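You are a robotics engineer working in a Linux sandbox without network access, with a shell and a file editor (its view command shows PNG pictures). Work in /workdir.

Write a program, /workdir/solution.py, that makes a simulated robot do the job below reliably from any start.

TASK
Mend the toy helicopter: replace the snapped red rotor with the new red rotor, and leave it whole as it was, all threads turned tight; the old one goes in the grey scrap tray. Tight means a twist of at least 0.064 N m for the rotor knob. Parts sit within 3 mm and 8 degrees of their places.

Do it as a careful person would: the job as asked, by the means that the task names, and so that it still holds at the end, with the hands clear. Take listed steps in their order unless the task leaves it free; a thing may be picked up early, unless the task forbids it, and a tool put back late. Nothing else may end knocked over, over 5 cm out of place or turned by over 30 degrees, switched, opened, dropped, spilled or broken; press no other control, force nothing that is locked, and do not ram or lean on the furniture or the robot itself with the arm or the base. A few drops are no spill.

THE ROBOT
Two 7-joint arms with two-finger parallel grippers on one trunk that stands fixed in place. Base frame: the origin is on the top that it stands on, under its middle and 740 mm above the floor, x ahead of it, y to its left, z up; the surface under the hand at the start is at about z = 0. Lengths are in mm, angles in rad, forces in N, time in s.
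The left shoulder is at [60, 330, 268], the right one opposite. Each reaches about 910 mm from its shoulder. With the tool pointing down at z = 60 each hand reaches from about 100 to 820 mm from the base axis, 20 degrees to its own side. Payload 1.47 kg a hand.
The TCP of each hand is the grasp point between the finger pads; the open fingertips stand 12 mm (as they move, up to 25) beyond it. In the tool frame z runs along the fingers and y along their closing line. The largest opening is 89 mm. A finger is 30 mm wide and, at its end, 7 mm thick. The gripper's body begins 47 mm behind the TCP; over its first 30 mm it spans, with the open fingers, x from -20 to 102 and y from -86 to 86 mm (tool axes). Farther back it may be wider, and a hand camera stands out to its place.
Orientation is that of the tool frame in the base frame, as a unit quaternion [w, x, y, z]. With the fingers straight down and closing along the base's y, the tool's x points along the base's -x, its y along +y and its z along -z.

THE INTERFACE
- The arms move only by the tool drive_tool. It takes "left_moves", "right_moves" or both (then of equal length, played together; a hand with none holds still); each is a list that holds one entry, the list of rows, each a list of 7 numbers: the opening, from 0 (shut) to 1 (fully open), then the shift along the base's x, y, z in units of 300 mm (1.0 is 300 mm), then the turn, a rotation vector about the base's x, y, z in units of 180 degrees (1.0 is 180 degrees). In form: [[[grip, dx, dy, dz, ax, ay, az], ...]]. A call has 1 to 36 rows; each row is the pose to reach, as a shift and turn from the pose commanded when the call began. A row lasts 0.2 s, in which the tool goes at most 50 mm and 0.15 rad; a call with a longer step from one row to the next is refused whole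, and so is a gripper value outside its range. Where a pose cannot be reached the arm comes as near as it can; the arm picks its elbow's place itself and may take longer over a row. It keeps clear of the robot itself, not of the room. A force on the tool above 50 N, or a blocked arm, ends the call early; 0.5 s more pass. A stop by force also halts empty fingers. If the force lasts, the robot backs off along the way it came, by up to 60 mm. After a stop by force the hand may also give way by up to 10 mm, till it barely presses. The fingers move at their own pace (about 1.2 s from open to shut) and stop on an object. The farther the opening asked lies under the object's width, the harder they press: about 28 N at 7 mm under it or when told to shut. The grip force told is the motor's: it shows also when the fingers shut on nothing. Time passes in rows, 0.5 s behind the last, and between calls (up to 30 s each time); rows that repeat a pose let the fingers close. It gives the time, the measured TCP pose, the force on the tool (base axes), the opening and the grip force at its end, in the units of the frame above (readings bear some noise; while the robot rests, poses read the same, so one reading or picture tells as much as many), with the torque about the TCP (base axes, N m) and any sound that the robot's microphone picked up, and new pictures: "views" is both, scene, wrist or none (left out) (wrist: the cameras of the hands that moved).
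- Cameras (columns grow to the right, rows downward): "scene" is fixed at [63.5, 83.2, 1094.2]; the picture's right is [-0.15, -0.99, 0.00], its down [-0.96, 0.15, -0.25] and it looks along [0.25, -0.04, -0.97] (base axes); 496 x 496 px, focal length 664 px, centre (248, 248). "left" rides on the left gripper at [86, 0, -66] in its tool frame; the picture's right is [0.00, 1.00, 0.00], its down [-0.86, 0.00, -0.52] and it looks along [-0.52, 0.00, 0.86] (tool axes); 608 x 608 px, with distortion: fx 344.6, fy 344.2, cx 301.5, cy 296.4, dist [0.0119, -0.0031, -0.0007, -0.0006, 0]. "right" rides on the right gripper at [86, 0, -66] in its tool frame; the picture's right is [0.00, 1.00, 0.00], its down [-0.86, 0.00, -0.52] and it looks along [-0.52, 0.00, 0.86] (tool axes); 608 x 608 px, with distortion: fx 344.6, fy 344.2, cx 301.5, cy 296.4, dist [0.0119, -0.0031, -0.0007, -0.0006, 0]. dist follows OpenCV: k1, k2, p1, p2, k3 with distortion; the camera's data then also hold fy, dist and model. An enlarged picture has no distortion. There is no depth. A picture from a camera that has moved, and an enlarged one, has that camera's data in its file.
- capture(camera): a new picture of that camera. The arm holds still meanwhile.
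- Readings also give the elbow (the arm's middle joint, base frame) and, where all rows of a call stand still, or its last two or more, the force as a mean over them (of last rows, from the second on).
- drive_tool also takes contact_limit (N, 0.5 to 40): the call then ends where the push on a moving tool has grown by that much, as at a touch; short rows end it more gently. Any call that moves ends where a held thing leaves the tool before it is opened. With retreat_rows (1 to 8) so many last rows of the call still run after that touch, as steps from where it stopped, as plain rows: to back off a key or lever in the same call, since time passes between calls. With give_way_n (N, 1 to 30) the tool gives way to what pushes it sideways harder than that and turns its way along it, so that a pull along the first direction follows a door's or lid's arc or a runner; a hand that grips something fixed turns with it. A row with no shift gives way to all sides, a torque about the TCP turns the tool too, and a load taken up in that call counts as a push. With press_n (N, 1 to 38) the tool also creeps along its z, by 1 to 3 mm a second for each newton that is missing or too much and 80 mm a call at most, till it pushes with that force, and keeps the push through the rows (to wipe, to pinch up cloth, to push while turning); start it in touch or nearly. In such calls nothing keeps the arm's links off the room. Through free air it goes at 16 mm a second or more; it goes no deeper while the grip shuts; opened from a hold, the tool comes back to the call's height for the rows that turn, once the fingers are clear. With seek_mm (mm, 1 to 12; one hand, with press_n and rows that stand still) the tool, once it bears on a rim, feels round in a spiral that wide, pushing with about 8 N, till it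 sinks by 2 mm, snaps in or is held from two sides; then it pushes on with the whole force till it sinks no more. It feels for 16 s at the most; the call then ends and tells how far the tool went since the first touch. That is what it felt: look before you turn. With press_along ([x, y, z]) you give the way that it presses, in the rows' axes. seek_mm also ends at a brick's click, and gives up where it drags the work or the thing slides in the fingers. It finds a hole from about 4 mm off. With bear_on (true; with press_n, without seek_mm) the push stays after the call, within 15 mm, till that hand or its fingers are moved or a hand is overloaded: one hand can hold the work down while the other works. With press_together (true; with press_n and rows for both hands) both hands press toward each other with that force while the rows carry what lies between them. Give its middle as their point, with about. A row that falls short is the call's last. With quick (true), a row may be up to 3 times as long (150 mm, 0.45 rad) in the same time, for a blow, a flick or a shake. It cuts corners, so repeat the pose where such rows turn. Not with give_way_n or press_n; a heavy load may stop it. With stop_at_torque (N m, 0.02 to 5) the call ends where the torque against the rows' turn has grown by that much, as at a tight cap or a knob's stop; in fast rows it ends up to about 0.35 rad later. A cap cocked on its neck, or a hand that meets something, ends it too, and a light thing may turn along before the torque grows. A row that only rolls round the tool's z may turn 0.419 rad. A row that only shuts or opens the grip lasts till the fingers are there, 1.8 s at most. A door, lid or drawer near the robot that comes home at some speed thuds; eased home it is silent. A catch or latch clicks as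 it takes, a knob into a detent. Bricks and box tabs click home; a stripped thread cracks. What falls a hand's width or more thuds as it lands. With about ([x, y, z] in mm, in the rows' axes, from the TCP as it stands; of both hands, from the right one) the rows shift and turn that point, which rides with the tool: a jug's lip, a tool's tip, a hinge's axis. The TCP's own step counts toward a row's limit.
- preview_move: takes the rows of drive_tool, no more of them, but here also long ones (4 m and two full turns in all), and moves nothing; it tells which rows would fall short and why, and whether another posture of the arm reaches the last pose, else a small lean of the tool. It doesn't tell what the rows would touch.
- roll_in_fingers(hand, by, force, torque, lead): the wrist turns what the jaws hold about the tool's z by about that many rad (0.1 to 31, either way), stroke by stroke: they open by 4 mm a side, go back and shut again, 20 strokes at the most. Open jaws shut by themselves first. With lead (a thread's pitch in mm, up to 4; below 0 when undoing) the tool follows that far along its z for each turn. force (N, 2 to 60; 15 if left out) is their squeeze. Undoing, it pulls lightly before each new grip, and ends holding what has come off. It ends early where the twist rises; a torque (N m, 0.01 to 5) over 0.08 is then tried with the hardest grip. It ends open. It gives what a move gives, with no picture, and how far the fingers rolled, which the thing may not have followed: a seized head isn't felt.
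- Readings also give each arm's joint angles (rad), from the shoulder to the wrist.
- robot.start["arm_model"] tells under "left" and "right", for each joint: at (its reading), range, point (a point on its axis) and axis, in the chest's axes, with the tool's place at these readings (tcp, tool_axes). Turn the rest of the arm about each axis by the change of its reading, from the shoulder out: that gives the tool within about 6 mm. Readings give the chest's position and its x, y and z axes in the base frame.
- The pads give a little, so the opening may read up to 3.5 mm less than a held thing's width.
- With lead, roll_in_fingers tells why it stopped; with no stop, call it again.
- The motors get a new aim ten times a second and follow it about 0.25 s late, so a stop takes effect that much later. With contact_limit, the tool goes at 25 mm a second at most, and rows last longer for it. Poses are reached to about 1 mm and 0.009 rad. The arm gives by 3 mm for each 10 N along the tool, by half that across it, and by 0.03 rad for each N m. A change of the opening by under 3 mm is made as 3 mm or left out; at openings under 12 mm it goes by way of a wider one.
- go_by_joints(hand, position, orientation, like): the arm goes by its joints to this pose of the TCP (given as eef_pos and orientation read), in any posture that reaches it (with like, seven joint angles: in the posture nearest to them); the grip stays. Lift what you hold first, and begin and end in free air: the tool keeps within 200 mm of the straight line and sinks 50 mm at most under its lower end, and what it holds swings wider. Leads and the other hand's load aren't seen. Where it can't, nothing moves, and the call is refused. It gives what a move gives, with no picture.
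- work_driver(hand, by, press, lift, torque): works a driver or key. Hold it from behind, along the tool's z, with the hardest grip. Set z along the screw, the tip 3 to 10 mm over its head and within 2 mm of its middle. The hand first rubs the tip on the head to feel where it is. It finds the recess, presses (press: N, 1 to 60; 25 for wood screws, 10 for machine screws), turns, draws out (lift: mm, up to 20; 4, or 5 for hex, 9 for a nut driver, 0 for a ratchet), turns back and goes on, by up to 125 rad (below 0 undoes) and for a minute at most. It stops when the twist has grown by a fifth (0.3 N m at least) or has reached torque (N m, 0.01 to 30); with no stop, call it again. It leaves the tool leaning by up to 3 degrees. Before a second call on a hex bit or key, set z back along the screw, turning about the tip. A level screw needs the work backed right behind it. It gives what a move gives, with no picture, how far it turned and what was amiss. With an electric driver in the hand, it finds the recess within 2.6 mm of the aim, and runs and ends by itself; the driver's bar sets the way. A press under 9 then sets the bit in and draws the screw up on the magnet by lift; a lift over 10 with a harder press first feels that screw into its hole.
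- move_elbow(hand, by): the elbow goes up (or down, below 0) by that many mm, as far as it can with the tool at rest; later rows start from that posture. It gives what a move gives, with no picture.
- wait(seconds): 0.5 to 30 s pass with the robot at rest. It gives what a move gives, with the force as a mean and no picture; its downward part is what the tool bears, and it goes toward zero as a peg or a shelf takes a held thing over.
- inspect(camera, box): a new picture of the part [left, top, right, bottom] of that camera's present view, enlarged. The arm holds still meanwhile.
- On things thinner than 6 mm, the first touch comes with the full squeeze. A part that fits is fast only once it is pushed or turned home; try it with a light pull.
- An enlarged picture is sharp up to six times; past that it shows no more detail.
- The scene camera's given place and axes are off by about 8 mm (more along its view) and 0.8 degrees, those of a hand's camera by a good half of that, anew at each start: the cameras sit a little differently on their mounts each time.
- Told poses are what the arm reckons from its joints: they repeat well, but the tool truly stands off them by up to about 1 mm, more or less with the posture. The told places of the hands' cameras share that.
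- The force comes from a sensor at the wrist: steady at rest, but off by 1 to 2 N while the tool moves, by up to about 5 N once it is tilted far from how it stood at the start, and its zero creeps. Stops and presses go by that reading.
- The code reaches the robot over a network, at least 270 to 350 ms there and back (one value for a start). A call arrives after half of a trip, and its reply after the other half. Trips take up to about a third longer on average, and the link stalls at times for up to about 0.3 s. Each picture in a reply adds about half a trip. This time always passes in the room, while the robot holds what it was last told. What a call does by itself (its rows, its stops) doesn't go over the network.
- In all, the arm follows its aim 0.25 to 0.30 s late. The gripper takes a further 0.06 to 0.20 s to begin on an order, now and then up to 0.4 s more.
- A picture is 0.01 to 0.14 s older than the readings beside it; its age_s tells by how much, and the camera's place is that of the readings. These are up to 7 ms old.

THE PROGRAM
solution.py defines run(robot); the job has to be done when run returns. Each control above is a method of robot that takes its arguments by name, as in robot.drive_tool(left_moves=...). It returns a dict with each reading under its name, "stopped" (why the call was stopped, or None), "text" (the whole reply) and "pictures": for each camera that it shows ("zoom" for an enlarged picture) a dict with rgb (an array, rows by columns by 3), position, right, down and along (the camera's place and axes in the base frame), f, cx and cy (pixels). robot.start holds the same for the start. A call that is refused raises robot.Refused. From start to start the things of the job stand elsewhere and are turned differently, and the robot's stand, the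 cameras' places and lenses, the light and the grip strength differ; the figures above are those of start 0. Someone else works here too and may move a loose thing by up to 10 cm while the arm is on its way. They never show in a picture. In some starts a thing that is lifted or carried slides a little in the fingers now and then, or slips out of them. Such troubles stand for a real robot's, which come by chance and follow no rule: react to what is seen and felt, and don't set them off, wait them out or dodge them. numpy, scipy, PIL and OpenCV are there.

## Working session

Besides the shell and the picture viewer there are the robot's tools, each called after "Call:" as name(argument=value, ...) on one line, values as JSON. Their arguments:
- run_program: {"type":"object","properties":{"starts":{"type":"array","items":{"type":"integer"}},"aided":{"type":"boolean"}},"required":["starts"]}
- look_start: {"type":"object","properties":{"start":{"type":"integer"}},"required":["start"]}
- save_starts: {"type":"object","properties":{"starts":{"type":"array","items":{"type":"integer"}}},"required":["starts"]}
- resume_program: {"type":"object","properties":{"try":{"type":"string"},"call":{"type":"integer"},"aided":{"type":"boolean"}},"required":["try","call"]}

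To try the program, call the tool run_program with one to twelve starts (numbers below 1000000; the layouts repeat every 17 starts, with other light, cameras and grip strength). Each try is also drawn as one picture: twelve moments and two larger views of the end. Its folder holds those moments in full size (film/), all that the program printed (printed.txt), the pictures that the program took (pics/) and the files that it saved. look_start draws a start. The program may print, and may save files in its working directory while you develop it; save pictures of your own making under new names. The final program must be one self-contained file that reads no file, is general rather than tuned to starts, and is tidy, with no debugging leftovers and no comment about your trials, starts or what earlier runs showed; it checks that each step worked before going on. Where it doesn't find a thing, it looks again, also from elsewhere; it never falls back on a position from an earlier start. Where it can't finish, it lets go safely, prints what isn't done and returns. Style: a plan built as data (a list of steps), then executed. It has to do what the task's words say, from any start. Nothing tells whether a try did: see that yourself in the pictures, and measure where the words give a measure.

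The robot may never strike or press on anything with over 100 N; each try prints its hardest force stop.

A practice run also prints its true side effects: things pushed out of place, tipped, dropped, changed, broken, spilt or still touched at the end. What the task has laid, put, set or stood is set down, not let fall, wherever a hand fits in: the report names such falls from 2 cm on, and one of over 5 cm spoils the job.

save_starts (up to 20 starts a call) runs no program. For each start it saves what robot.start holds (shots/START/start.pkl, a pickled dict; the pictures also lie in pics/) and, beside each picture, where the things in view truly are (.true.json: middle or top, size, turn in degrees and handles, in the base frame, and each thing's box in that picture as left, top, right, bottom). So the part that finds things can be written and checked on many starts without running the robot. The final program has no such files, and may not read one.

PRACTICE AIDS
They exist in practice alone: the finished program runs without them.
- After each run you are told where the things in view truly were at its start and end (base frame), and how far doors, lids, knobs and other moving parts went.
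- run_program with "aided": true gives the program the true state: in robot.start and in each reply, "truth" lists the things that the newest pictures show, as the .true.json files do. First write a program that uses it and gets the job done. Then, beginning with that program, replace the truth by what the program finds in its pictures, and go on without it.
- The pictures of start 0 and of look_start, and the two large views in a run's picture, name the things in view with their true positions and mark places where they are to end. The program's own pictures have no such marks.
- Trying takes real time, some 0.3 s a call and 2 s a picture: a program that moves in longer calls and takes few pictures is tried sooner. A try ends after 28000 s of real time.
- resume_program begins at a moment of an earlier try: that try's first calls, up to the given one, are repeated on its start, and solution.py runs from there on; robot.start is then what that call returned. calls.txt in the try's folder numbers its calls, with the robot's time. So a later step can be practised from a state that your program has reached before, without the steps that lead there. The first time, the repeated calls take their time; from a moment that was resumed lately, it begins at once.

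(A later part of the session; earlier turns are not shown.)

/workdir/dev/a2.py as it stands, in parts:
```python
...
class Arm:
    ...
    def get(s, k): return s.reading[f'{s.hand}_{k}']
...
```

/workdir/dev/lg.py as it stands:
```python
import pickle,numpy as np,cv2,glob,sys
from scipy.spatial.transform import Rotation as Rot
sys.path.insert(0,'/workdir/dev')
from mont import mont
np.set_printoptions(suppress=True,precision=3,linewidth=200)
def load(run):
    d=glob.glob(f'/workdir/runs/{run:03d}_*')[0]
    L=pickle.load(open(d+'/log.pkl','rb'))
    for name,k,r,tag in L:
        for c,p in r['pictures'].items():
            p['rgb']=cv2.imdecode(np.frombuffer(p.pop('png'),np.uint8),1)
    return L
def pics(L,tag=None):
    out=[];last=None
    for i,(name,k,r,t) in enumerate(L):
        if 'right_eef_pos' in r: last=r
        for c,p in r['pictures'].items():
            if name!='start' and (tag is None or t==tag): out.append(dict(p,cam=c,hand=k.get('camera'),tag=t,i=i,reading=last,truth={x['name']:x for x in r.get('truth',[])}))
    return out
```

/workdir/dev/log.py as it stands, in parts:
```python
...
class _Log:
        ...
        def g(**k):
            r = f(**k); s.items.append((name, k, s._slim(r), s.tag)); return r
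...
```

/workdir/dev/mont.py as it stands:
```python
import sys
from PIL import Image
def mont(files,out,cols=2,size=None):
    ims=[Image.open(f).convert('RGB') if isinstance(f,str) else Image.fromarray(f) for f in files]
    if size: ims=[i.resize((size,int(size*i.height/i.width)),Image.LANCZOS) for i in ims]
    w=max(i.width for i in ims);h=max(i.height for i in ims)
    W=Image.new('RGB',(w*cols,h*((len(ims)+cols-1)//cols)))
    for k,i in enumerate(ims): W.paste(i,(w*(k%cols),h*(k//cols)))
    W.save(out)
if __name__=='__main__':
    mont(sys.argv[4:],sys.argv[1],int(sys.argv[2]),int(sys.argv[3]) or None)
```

View /workdir/pics/m.png

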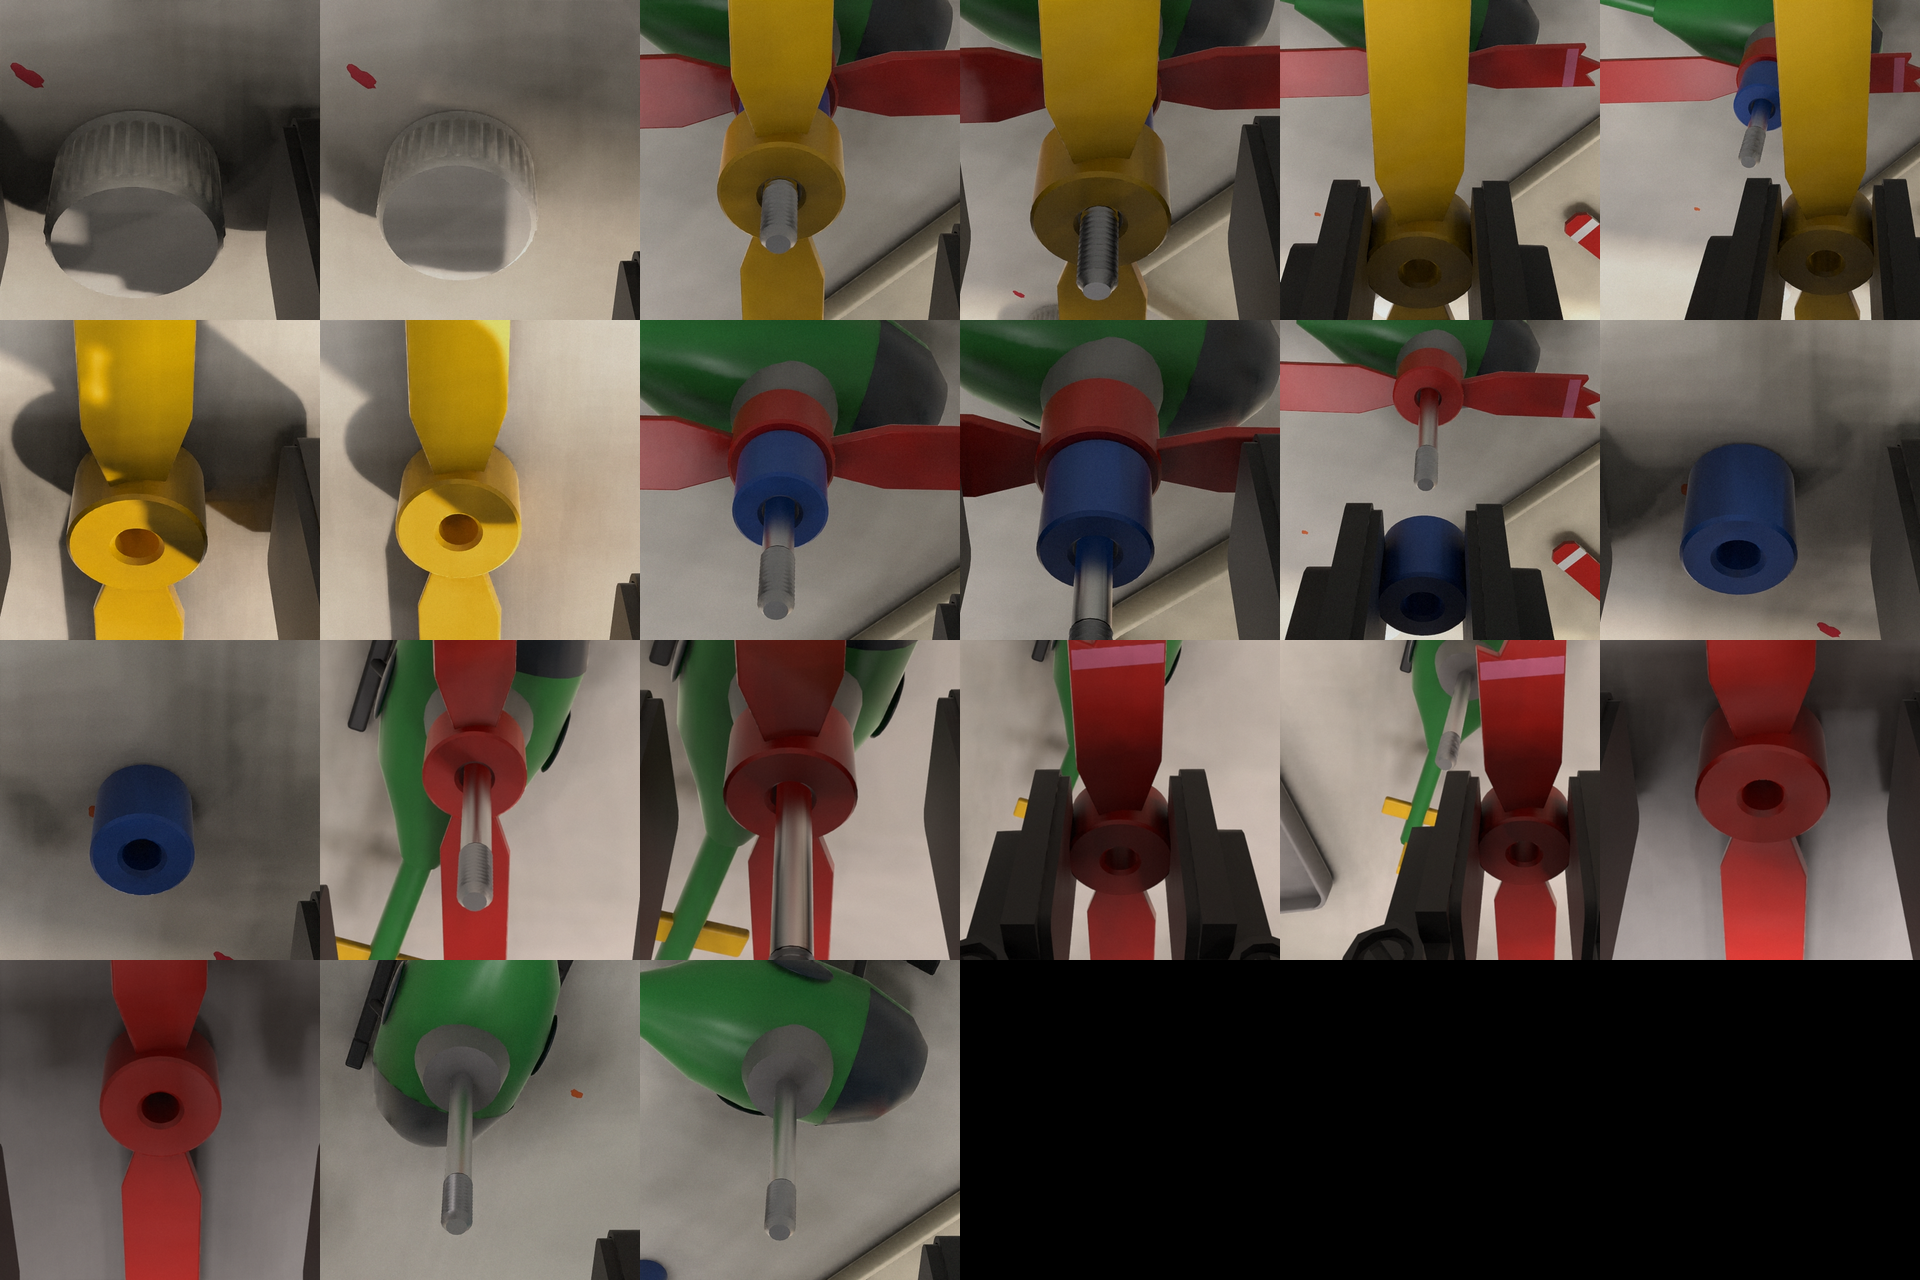

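```bash
cd /workdir/dev; cat > vis.py <<'E'
import math
import numpy as np
import cv2
from scipy.optimize import least_squares, minimize
from scipy.spatial.transform import Rotation as Rot

UP = np.array([0.0, 0.0, 1.0])

def heading(a):
    return np.array([math.cos(a), math.sin(a), 0.0])

def sample(image, uv):
    flat = np.ascontiguousarray(uv, np.float32).reshape(-1, 2)
    pad = -len(flat) % 1024
    grid = np.vstack([flat, np.zeros((pad, 2), np.float32)]).reshape(-1, 1024, 2)
    out = cv2.remap(image, grid, None, cv2.INTER_LINEAR)
    return out.reshape(grid.shape[0] * 1024, -1)[:len(flat)].reshape(uv.shape[:-1] + (-1,))

class View:
    def __init__(self, pic, mount=np.zeros(6)):
        self.pic = pic
        self.rgb = pic['rgb']
        told = np.column_stack([pic['right'], pic['down'], pic['along']])
        told = Rot.from_matrix(told).as_matrix()
        self.eye = np.asarray(pic['position'], float) + told @ mount[:3]
        self.axes = told @ Rot.from_rotvec(mount[3:]).as_matrix()
        self.f = np.array([pic['f'], pic.get('fy', pic['f'])])
        self.c = np.array([pic['cx'], pic['cy']]) - HALF
        self.dist = np.asarray(pic.get('dist', np.zeros(5)), float)
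        self._slopes = {}

    def project(self, points):
        p = (np.asarray(points, float) - self.eye) @ self.axes
        depth = np.maximum(p[..., 2], 1.0)
        x, y = np.clip(p[..., 0] / depth, -2, 2), np.clip(p[..., 1] / depth, -2, 2)
        if self.dist.any():
            k1, k2, p1, p2, k3 = self.dist
            r2 = x * x + y * y
            radial = 1 + r2 * (k1 + r2 * (k2 + r2 * k3))
            x, y = (x * radial + 2 * p1 * x * y + p2 * (r2 + 2 * x * x),
                    y * radial + p1 * (r2 + 2 * y * y) + 2 * p2 * x * y)
        return np.stack([x, y], -1) * self.f + self.c

    def scale(self, point):
        return self.f[0] / max(((point - self.eye) @ self.axes)[2], 1.0)

    def slopes(self, sigma):
        sigma = round(max(sigma, 0.8), 1)
        if sigma not in self._slopes:
            log = cv2.GaussianBlur(np.log(self.rgb.astype(np.float32) + 14), (0, 0), sigma)
            self._slopes[sigma] = [cv2.Sobel(log, cv2.CV_32F, *d, ksize=1) * sigma * 1.25 for d in ((1, 0), (0, 1))]
        return self._slopes[sigma]
HALF = 0.5

def outline(profiles, eye, blades=(), step=0.6):
    """profiles: list of [(r, z), ...]; eye relative to the origin."""
    points, tangents = [], []
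    toward = math.atan2(eye[1], eye[0]); reach = math.hypot(eye[0], eye[1])
    for profile in profiles:
        for r, z in profile:
            a = np.linspace(0, 2 * math.pi, max(int(2 * math.pi * r / step), 12), endpoint=False)
            points.append(np.column_stack([r * np.cos(a), r * np.sin(a), np.full(len(a), z)]))
            tangents.append(np.column_stack([-np.sin(a), np.cos(a), 0 * a]))
        for (r0, z0), (r1, z1) in zip(profile, profile[1:]):
            if r0 == r1 and z1 - z0 > 3 and reach > r0 + 1:
                z = np.arange(z0, z1, step)
                for s in (-1, 1):
                    points.append(r0 * heading(toward + s * math.acos(r0 / reach)) + z[:, None] * UP)
                    tangents.append(np.tile(UP, (len(z), 1)))
    points, tangents = np.vstack(points), np.vstack(tangents)
    rays = eye - points
    rays /= np.linalg.norm(rays, axis=1, keepdims=True)
    probe = points[:, None] + rays[:, None] * (0.3 + 0.04 * np.arange(45) ** 2)[None, :, None]
    r, z = np.hypot(probe[..., 0], probe[..., 1]), probe[..., 2]
    hidden = np.zeros(r.shape, bool)
    for profile in profiles:
        edge = profile + profile[:1] if profile[-1][1] < max(p[1] for p in profile) else [(0, profile[0][1])] + profile + [(0, profile[-1][1])]
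        inside = np.zeros(r.shape, bool)
        for (r0, z0), (r1, z1) in zip(edge, edge[1:]):
            if z0 != z1:
                inside ^= ((z0 > z) != (z1 > z)) & (r + 0.03 < r0 + (z - z0) * (r1 - r0) / (z1 - z0))
        hidden |= inside
    for yaw, height in blades:
        along, across = probe @ heading(yaw), probe @ heading(yaw + math.pi / 2)
        hidden |= (abs(along) < 86) & (abs(across) < np.clip(abs(along) * 0.4 + 1, 0, 9)) & (abs(z - height) < 3) & (r > 10.4)
    keep = ~hidden.any(1)
    return points[keep], tangents[keep]

def support(view, points, tangents, places, blur, knee=0.08):
    """Edge support of the outline for each place."""
    middle = places.mean(0)
    uv = view.project(middle + points)
    t = view.project(middle + points + 0.1 * tangents) - uv
    t = (t / np.linalg.norm(t, axis=1, keepdims=True)).astype(np.float32)
    gx, gy = view.slopes(blur * view.scale(middle))
    uv = view.project(places[:, None] + points)
    gx, gy = sample(gx, uv), sample(gy, uv)
    across = np.sqrt(((gx * t[:, 1, None] - gy * t[:, 0, None]) ** 2).mean(-1))
    along = np.sqrt(((gx * t[:, 0, None] + gy * t[:, 1, None]) ** 2).mean(-1))
    return (across / (across + knee) - along / (along + knee)).mean(1)

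def grid(half, step):
    s = np.arange(-half, half + step / 2, step)
    x, y = np.meshgrid(s, s)
    return np.column_stack([x.ravel(), y.ravel(), 0 * x.ravel()])

def fit(view, profiles, guess, reach=10, blades=(), free_depth=0):
    best = np.array(guess, float)
    for half, step, blur, ds in ((reach, 0.7, 0.5, 1.5), (1.4, 0.2, 0.2, 0.8), (0.24, 0.06, 0.12, 0.6)):
        pts, tan = outline(profiles, view.eye - best, blades, ds)
        places = best + grid(half, step)
        if free_depth and half < 2:
            ray = best + 10 * UP - view.eye; ray /= np.linalg.norm(ray)
            d = np.linspace(-1, 1, 13) * (free_depth if half > 1 else free_depth / 4)
            places = (places[None] + d[:, None, None] * ray).reshape(-1, 3)
        s = support(view, pts, tan, places, blur)
        best = places[s.argmax()]
    return best, s.max()

def draw(view, profiles, at, blades=(), gain=1.0):
    im = (255 * (view.rgb / 255.) ** (1 / gain)).astype(np.uint8)
    pts, _ = outline(profiles, view.eye - at, blades, 0.8)
    for u, v in view.project(at + pts):
        cv2.circle(im, (int(round(u * 16)), int(round(v * 16))), 10, (0, 255, 255), -1, cv2.LINE_AA, 4)
    return im

def ring(R, H, c=0.6, b=3.3, bc=0.75, z=0):
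    return [(R - c, z), (R, z + c), (R, z + H - c), (R - c, z + H), (b + bc, z + H), (b, z + H - bc), (b, z + 0.01)]
E
cat > t1.py <<'E'
from lg import *
from vis import *
import time
L=load(10)
P=[p for p in pics(L,'cal') if p['cam']=='zoom']
ims=[]
for p in P:
    v=View(p); t=time.time()
    x,s=fit(v,[ring(10.5,14)],[384,-108,4],free_depth=5)
    print(x,round(s,3),v.axes.T@(x+14*UP-v.eye),round(time.time()-t,2))
    ims.append(draw(v,[ring(10.5,14)],x,gain=1.5))
mont(ims,'../pics/m.png',3)
E
python3 t1.py
```

```text
[ 379.761 -105.202    9.864] 0.305 [ -4.018 -46.366 252.372] 0.21
[ 379.155 -104.768    9.068] 0.271 [ -3.425  15.332 150.931] 0.15
[ 387.115 -104.351    9.057] 0.227 [ -3.103  15.896 149.601] 0.17
[ 379.592 -112.866    9.053] 0.221 [ -4.778  15.321 150.082] 0.18
[ 386.093 -113.453    9.072] 0.198 [ -3.793  14.845 149.531] 0.19
[ 380.473 -110.918   10.233] 0.361 [ -3.445 -54.486 106.667] 0.15
```

View /workdir/pics/m.png

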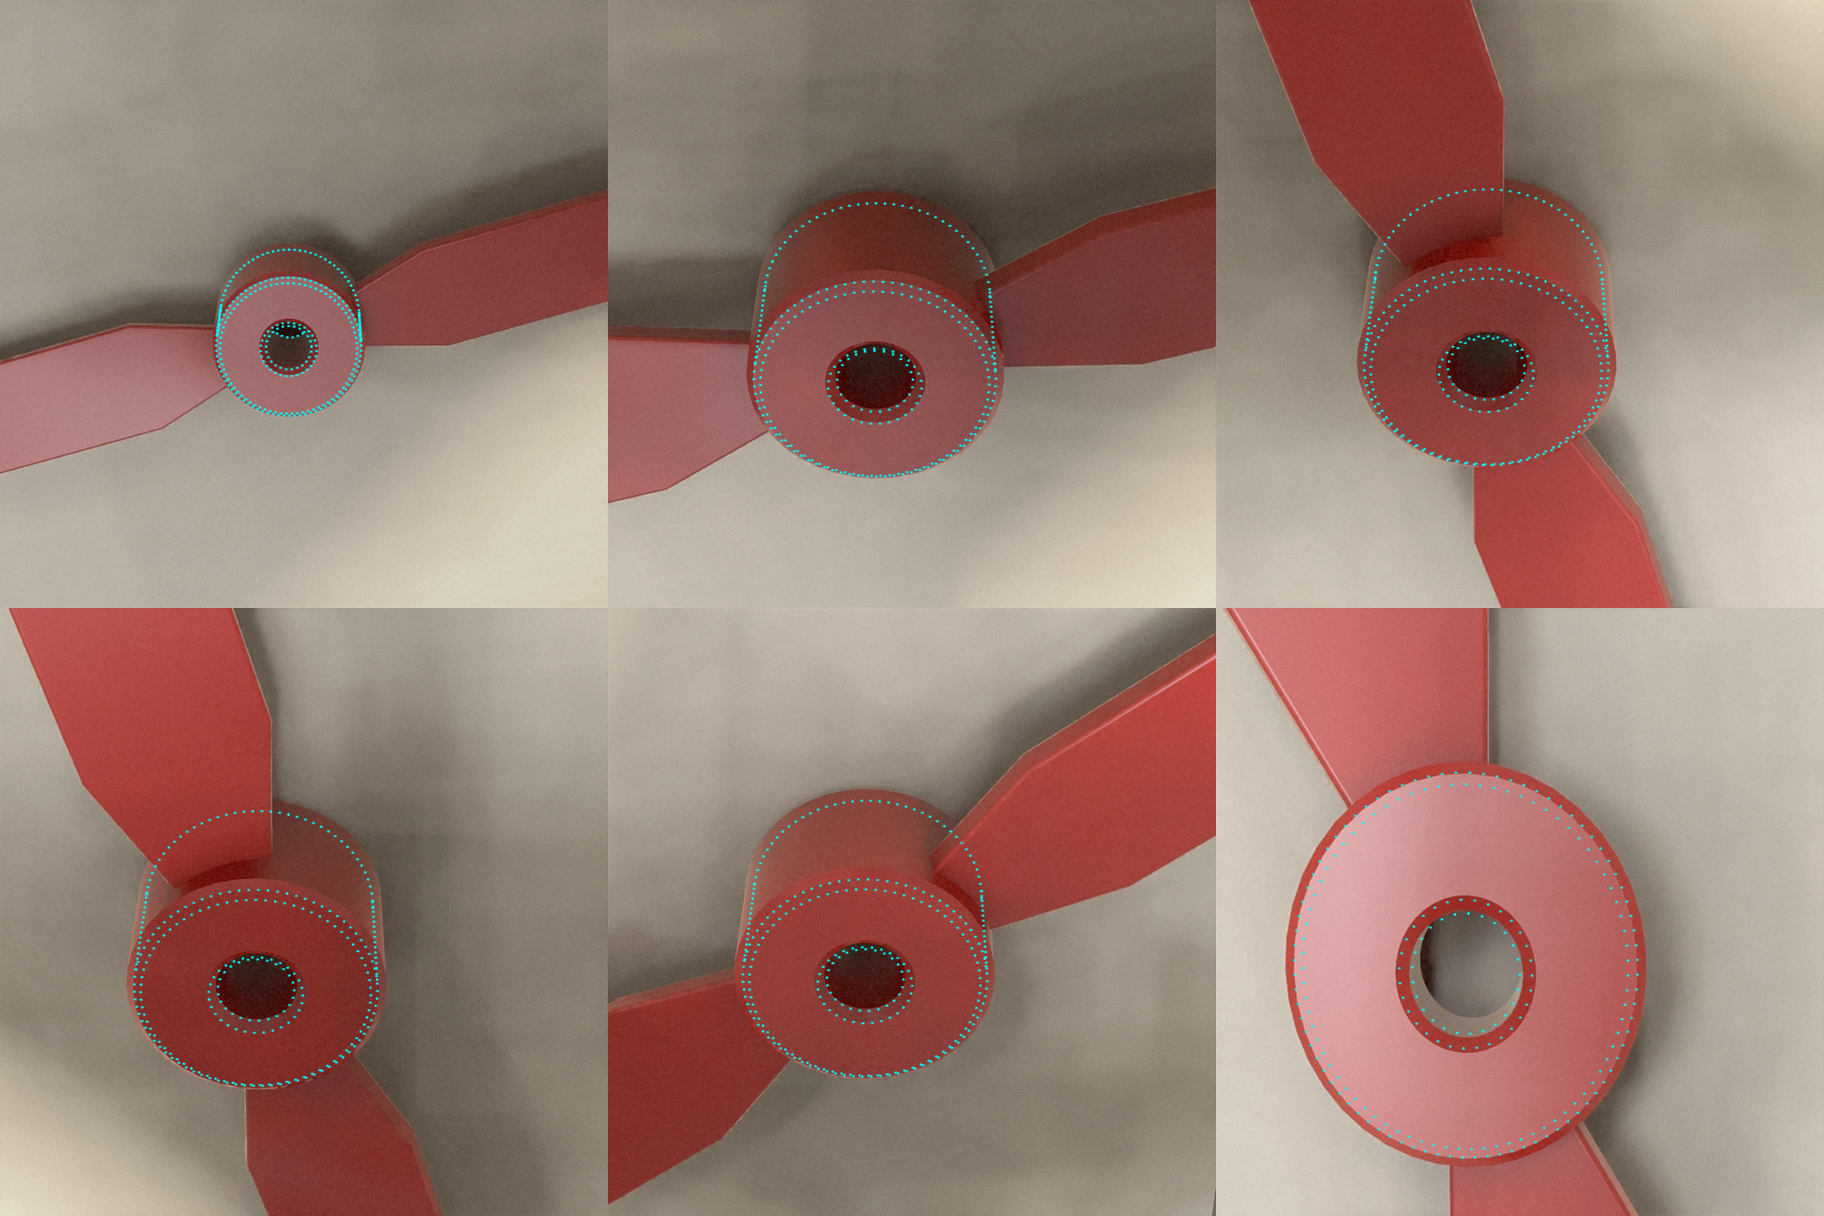

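```bash
cd /workdir/dev; cat > t2.py <<'E'
from lg import *
from vis import *
import time
L=load(10)
P=[p for p in pics(L,'cal') if p['cam']=='zoom']
V=[View(p) for p in P]
def polish(v,prof,x,blades=(),blur=0.1):
    pts,tan=outline(prof,v.eye-x,blades,0.4)
    r=minimize(lambda y:-support(v,pts,tan,y[None],blur)[0],x,method='Nelder-Mead',options=dict(xatol=.01,fatol=1e-5,initial_simplex=x+np.vstack([np.zeros(3),np.eye(3)*.2])))
    return r.x,-r.fun
X=[]
B=[(math.radians(-73),7)]
for v in V:
    x,s=fit(v,[ring(10.5,14)],[384,-108,14],free_depth=6,blades=B)
    x,s=polish(v,[ring(10.5,14)],x,B)
    print(x,round(s,3)); X.append(x)
def res(q):
    m=q[:6];T=q[6:9];sc=q[9]
    out=[]
    for p,v,x in zip(P,V,X):
        c=v.axes.T@(x+14*UP-v.eye)*sc
        w=View(p,m)
        out.append((w.eye+w.axes@c-T)/0.3)
    return np.concatenate(out+[m[:3]/6,m[3:]/0.01,[(T[2]-18)/0.5]])
r=least_squares(res,[0,0,0,0,0,0,384,-108,18,1]); print(r.x[:3],np.degrees(r.x[3:6]),r.x[6:]); print(res(r.x)[:18].reshape(-1,3)*.3)
# geometry in each view
for v,x in zip(V[1:],X[1:]):
    def f(g):
        prof=[ring(10.5,g[0],g[1],g[2],g[3],z=14-g[0])]
        pts,tan=outline(prof,v.eye-g[4:],B,0.4)
        return -support(v,pts,tan,g[None,4:],0.08)[0]
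    g0=np.array([14,.6,3.3,.75,*x])
    o=minimize(f,g0,method='Nelder-Mead',options=dict(initial_simplex=g0+np.vstack([np.zeros(7),np.eye(7)*.1]),maxfev=400))
    print(o.x,o.fun)
E
python3 t2.py
```

```text
[ 384.216 -105.398   20.671] 0.497
[ 384.999 -104.978   16.267] 0.508
[ 386.909 -109.808   15.749] 0.439
[ 379.956 -106.929   16.493] 0.443
[ 380.707 -111.315   16.341] 0.423
[ 380.671 -110.53    15.852] 0.654
[ 3.198 -4.907  5.287] [ 0.284  0.112 -0.489] [ 383.398 -108.528   18.05     1.041]
[[-0.064 -0.033 -0.226]
 [ 0.169  0.05   0.071]
 [ 0.016  0.136 -0.421]
 [-0.004  0.155  0.342]
 [-0.202  0.013  0.193]
 [ 0.085 -0.321  0.059]]
[  14.047    0.58     3.315    0.796  385.007 -104.991   16.288] -0.5009646791975996
[  13.935    0.598    3.355    0.784  386.922 -109.816   15.761] -0.42914227547805284
[  14.006    0.6      3.323    0.771  379.968 -106.913   16.488] -0.43295218014990355
[  13.655    0.61     3.332    0.767  380.635 -111.284   16.469] -0.4233569859000875
[  14.017    0.593    3.305    0.836  380.66  -110.523   15.838] -0.6482254711242248
```

```bash
cd /workdir/dev; cat > t2b.py <<'E'
exec(open('t2.py').read().split("def res(q)")[0])
for p in P: print(p['f'],p['cx'],p['cy'])
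for mode in ('none','iso','depth','both'):
    def res(q):
        m=q[:6];T=q[6:9]
        sc={'none':[1,1,1],'iso':[q[9]]*3,'depth':[1,1,q[9]],'both':[q[10],q[10],q[9]]}[mode]
        out=[]
        for p,v,x in zip(P,V,X):
            c=v.axes.T@(x+14*UP-v.eye)*sc
            w=View(p,m)
            out.append((w.eye+w.axes@c-T)/0.3)
        return np.concatenate(out+[m[:3]/6,m[3:]/0.01,[(T[2]-18)/0.5],(q[9:]-1)/.2])
    r=least_squares(res,[0,0,0,0,0,0,384,-108,18,1,1]); print(mode,r.cost,r.x[:3],np.degrees(r.x[3:6]),r.x[6:]); print(res(r.x)[:18].reshape(-1,3).T*.3)
E
python3 t2b.py
```

```text
[ 384.216 -105.398   20.671] 0.497
[ 384.999 -104.978   16.267] 0.508
[ 386.909 -109.808   15.749] 0.439
[ 379.956 -106.929   16.493] 0.443
[ 380.707 -111.315   16.341] 0.423
[ 380.671 -110.53    15.852] 0.654
1747.2 316.5 670.7
1743.7 306.4 209.6
1743.7 306.4 189.3
1743.7 311.3 209.6
1743.7 301.2 204.6
1749.6 306.2 1261.3
none 146.8925574811346 [ 2.755 -4.864 11.456] [ 0.372  0.269 -0.323] [ 383.544 -109.048   18.101    1.       1.   ]
[[ 0.395  0.437 -0.133 -0.081 -0.684  0.066]
 [-0.004  0.548  0.234  1.068  0.692 -2.538]
 [ 3.697 -0.705 -1.232 -0.478 -0.624 -0.622]]
iso 4.84367743715798 [ 3.198 -4.907  5.288] [ 0.284  0.112 -0.489] [ 383.398 -108.528   18.05     1.041    1.   ]
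[[-0.064  0.169  0.016 -0.004 -0.202  0.085]
 [-0.033  0.05   0.136  0.155  0.013 -0.321]
 [-0.225  0.07  -0.421  0.342  0.193  0.059]]
depth 55.03288769806717 [ 2.599 -4.437  5.477] [ 0.52   0.286 -0.504] [ 383.229 -108.852   18.062    1.04     1.   ]
[[-0.877  0.882  0.225  0.19  -0.529  0.11 ]
 [-0.024  0.396 -0.103  1.017  0.504 -1.791]
 [ 0.568 -0.421 -0.925 -0.153 -0.287  1.241]]
both 4.378555072571404 [ 3.257 -4.965  5.532] [ 0.257  0.096 -0.48 ] [ 383.427 -108.508   18.051    1.039    1.044]
[[ 0.064  0.086 -0.018 -0.033 -0.18   0.081]
 [-0.034  0.026  0.172  0.081 -0.022 -0.223]
 [-0.16   0.102 -0.389  0.372  0.221 -0.127]]
```

```bash
cd /workdir/dev; sed -i 's/ring(10.5,14)/ring(11,14,.6,3.5,.8)/g' t2.py; cat > t2c.py <<'E'
exec(open('t2b.py').read().replace("('none','iso','depth','both')","('none','iso')").replace("for p in P: print(p['f'],p['cx'],p['cy'])",""))
for v,x in zip(V[1:],X[1:]):
    out=[]
    for H in np.arange(13,15.6,.25):
        pts,tan=outline([ring(11,H,.6,3.5,.8,z=14-H)],v.eye-x,B,0.4)
        out.append(support(v,pts,tan,x[None],0.08)[0])
    print(np.array(out))
E
python3 t2c.py
```

```text
[ 380.397 -105.214   10.406] 0.513
[ 380.904 -104.866   10.8  ] 0.525
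[ 387.046 -105.667   10.214] 0.44
[ 379.717 -110.994   11.021] 0.455
[ 384.384 -112.797   10.952] 0.439
[ 380.478 -110.893   10.325] 0.655
none 4.594985693663954 [ 3.313 -5.053  4.311] [ 0.221  0.073 -0.485] [ 383.386 -108.427   18.042    1.       1.   ]
[[ 0.01   0.063  0.035 -0.029 -0.158  0.08 ]
 [-0.036 -0.078  0.2   -0.052 -0.091  0.056]
 [-0.262  0.132 -0.459  0.356  0.291 -0.042]]
iso 4.187525108501135 [ 3.287 -5.05   4.642] [ 0.226  0.082 -0.476] [ 383.394 -108.455   18.045    0.998    1.   ]
[[ 0.035  0.077  0.027 -0.033 -0.184  0.079]
 [-0.035 -0.05   0.205 -0.002 -0.054 -0.063]
 [-0.053  0.09  -0.503  0.312  0.248 -0.078]]
[0.475 0.477 0.491 0.506 0.515 0.509 0.501 0.498 0.492 0.482 0.479]
[0.404 0.407 0.413 0.419 0.425 0.424 0.42  0.417 0.416 0.409 0.404]
[0.418 0.422 0.43  0.44  0.442 0.438 0.434 0.432 0.427 0.424 0.419]
[0.381 0.383 0.402 0.423 0.426 0.421 0.409 0.404 0.398 0.389 0.388]
[0.643 0.643 0.643 0.643 0.643 0.643 0.643 0.643 0.643 0.643 0.643]
```

```bash
cd /workdir/dev; cat > t3.py <<'E'
from lg import *
from vis import *
m=np.array([3.313,-5.053,4.311,*np.radians([0.221,0.073,-0.485])])
L=load(11)
P={}
for p in pics(L):
    if p['cam']=='zoom': P.setdefault(p['tag'],[]).append(View(p,m))
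def tune(views,make,g0,xs,blades=(),sc=0.25):
    n=len(g0)
    def f(g):
        s=0
        for i,v in enumerate(views):
            x=np.array([g[n+2*i],g[n+2*i+1],xs[i][2]])
            pts,tan=outline(make(g[:n]),v.eye-x,blades,0.4)
            s-=support(v,pts,tan,x[None],blur)[0]
        return s/len(views)
    g=np.array([*g0,*[c for x in xs for c in x[:2]]],float)
    for blur in (0.3,0.15,0.08):
        o=minimize(f,g,method='Powell',options=dict(direc=np.eye(len(g))*blur,maxiter=2,xtol=.05),bounds=[(a-6*blur,a+6*blur) for a in g]) if 0 else None
        for it in range(2):
            for k in range(len(g)):
                c=[g+np.eye(len(g))[k]*d for d in np.linspace(-4,4,9)*blur*0.6]
                g=c[int(np.argmin([f(a) for a in c]))]
    print(np.round(g,2),round(f(g),3))
    return g[:n],[np.array([g[n+2*i],g[n+2*i+1],xs[i][2]]) for i in range(len(views))]
ims=[]
def job(views,make,g0,guess,blades=()):
    xs=[fit(v,make(g0),guess,6,blades)[0] for v in views]
    g,xs=tune(views,make,g0,xs,blades)
    for v,x in zip(views,xs): ims.append(draw(v,make(g),x,blades,1.4))
job(P['table_spacer']+P['set_spacer'],lambda g:[ring(g[0],g[1],g[2],g[3],g[4])],[9,16,.6,3.5,.8],[241,31,0])
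job(P['table_knob']+P['set_knob'],lambda g:[[(g[0]-g[2],0),(g[0],g[2]),(g[0],g[1]-g[4]),(g[0]-g[3],g[1])]],[14,15,1,1.2,1.2],[240,-40,0])
job(P['bare'],lambda g:[[(g[0],g[1]),(g[2],66)],[(3,66),(3,g[3]),(3,g[4]-g[5]),(3-g[5],g[4])]],[11.5,58,9,110,121,1],[358,121,0])
mont(ims,'../pics/m.png',3)
E
python3 t3.py
```

```text
[  9.05  16.09   0.6    3.5    0.8  240.66  30.13 240.59  30.22] -0.459
[ 14.18  14.91   0.17   1.38   1.97 239.18 -40.5  239.09 -40.73] -0.337
[ 12.    59.36   9.99 108.88 121.18   1.05 361.65 116.96 356.39 119.52] -0.211
```

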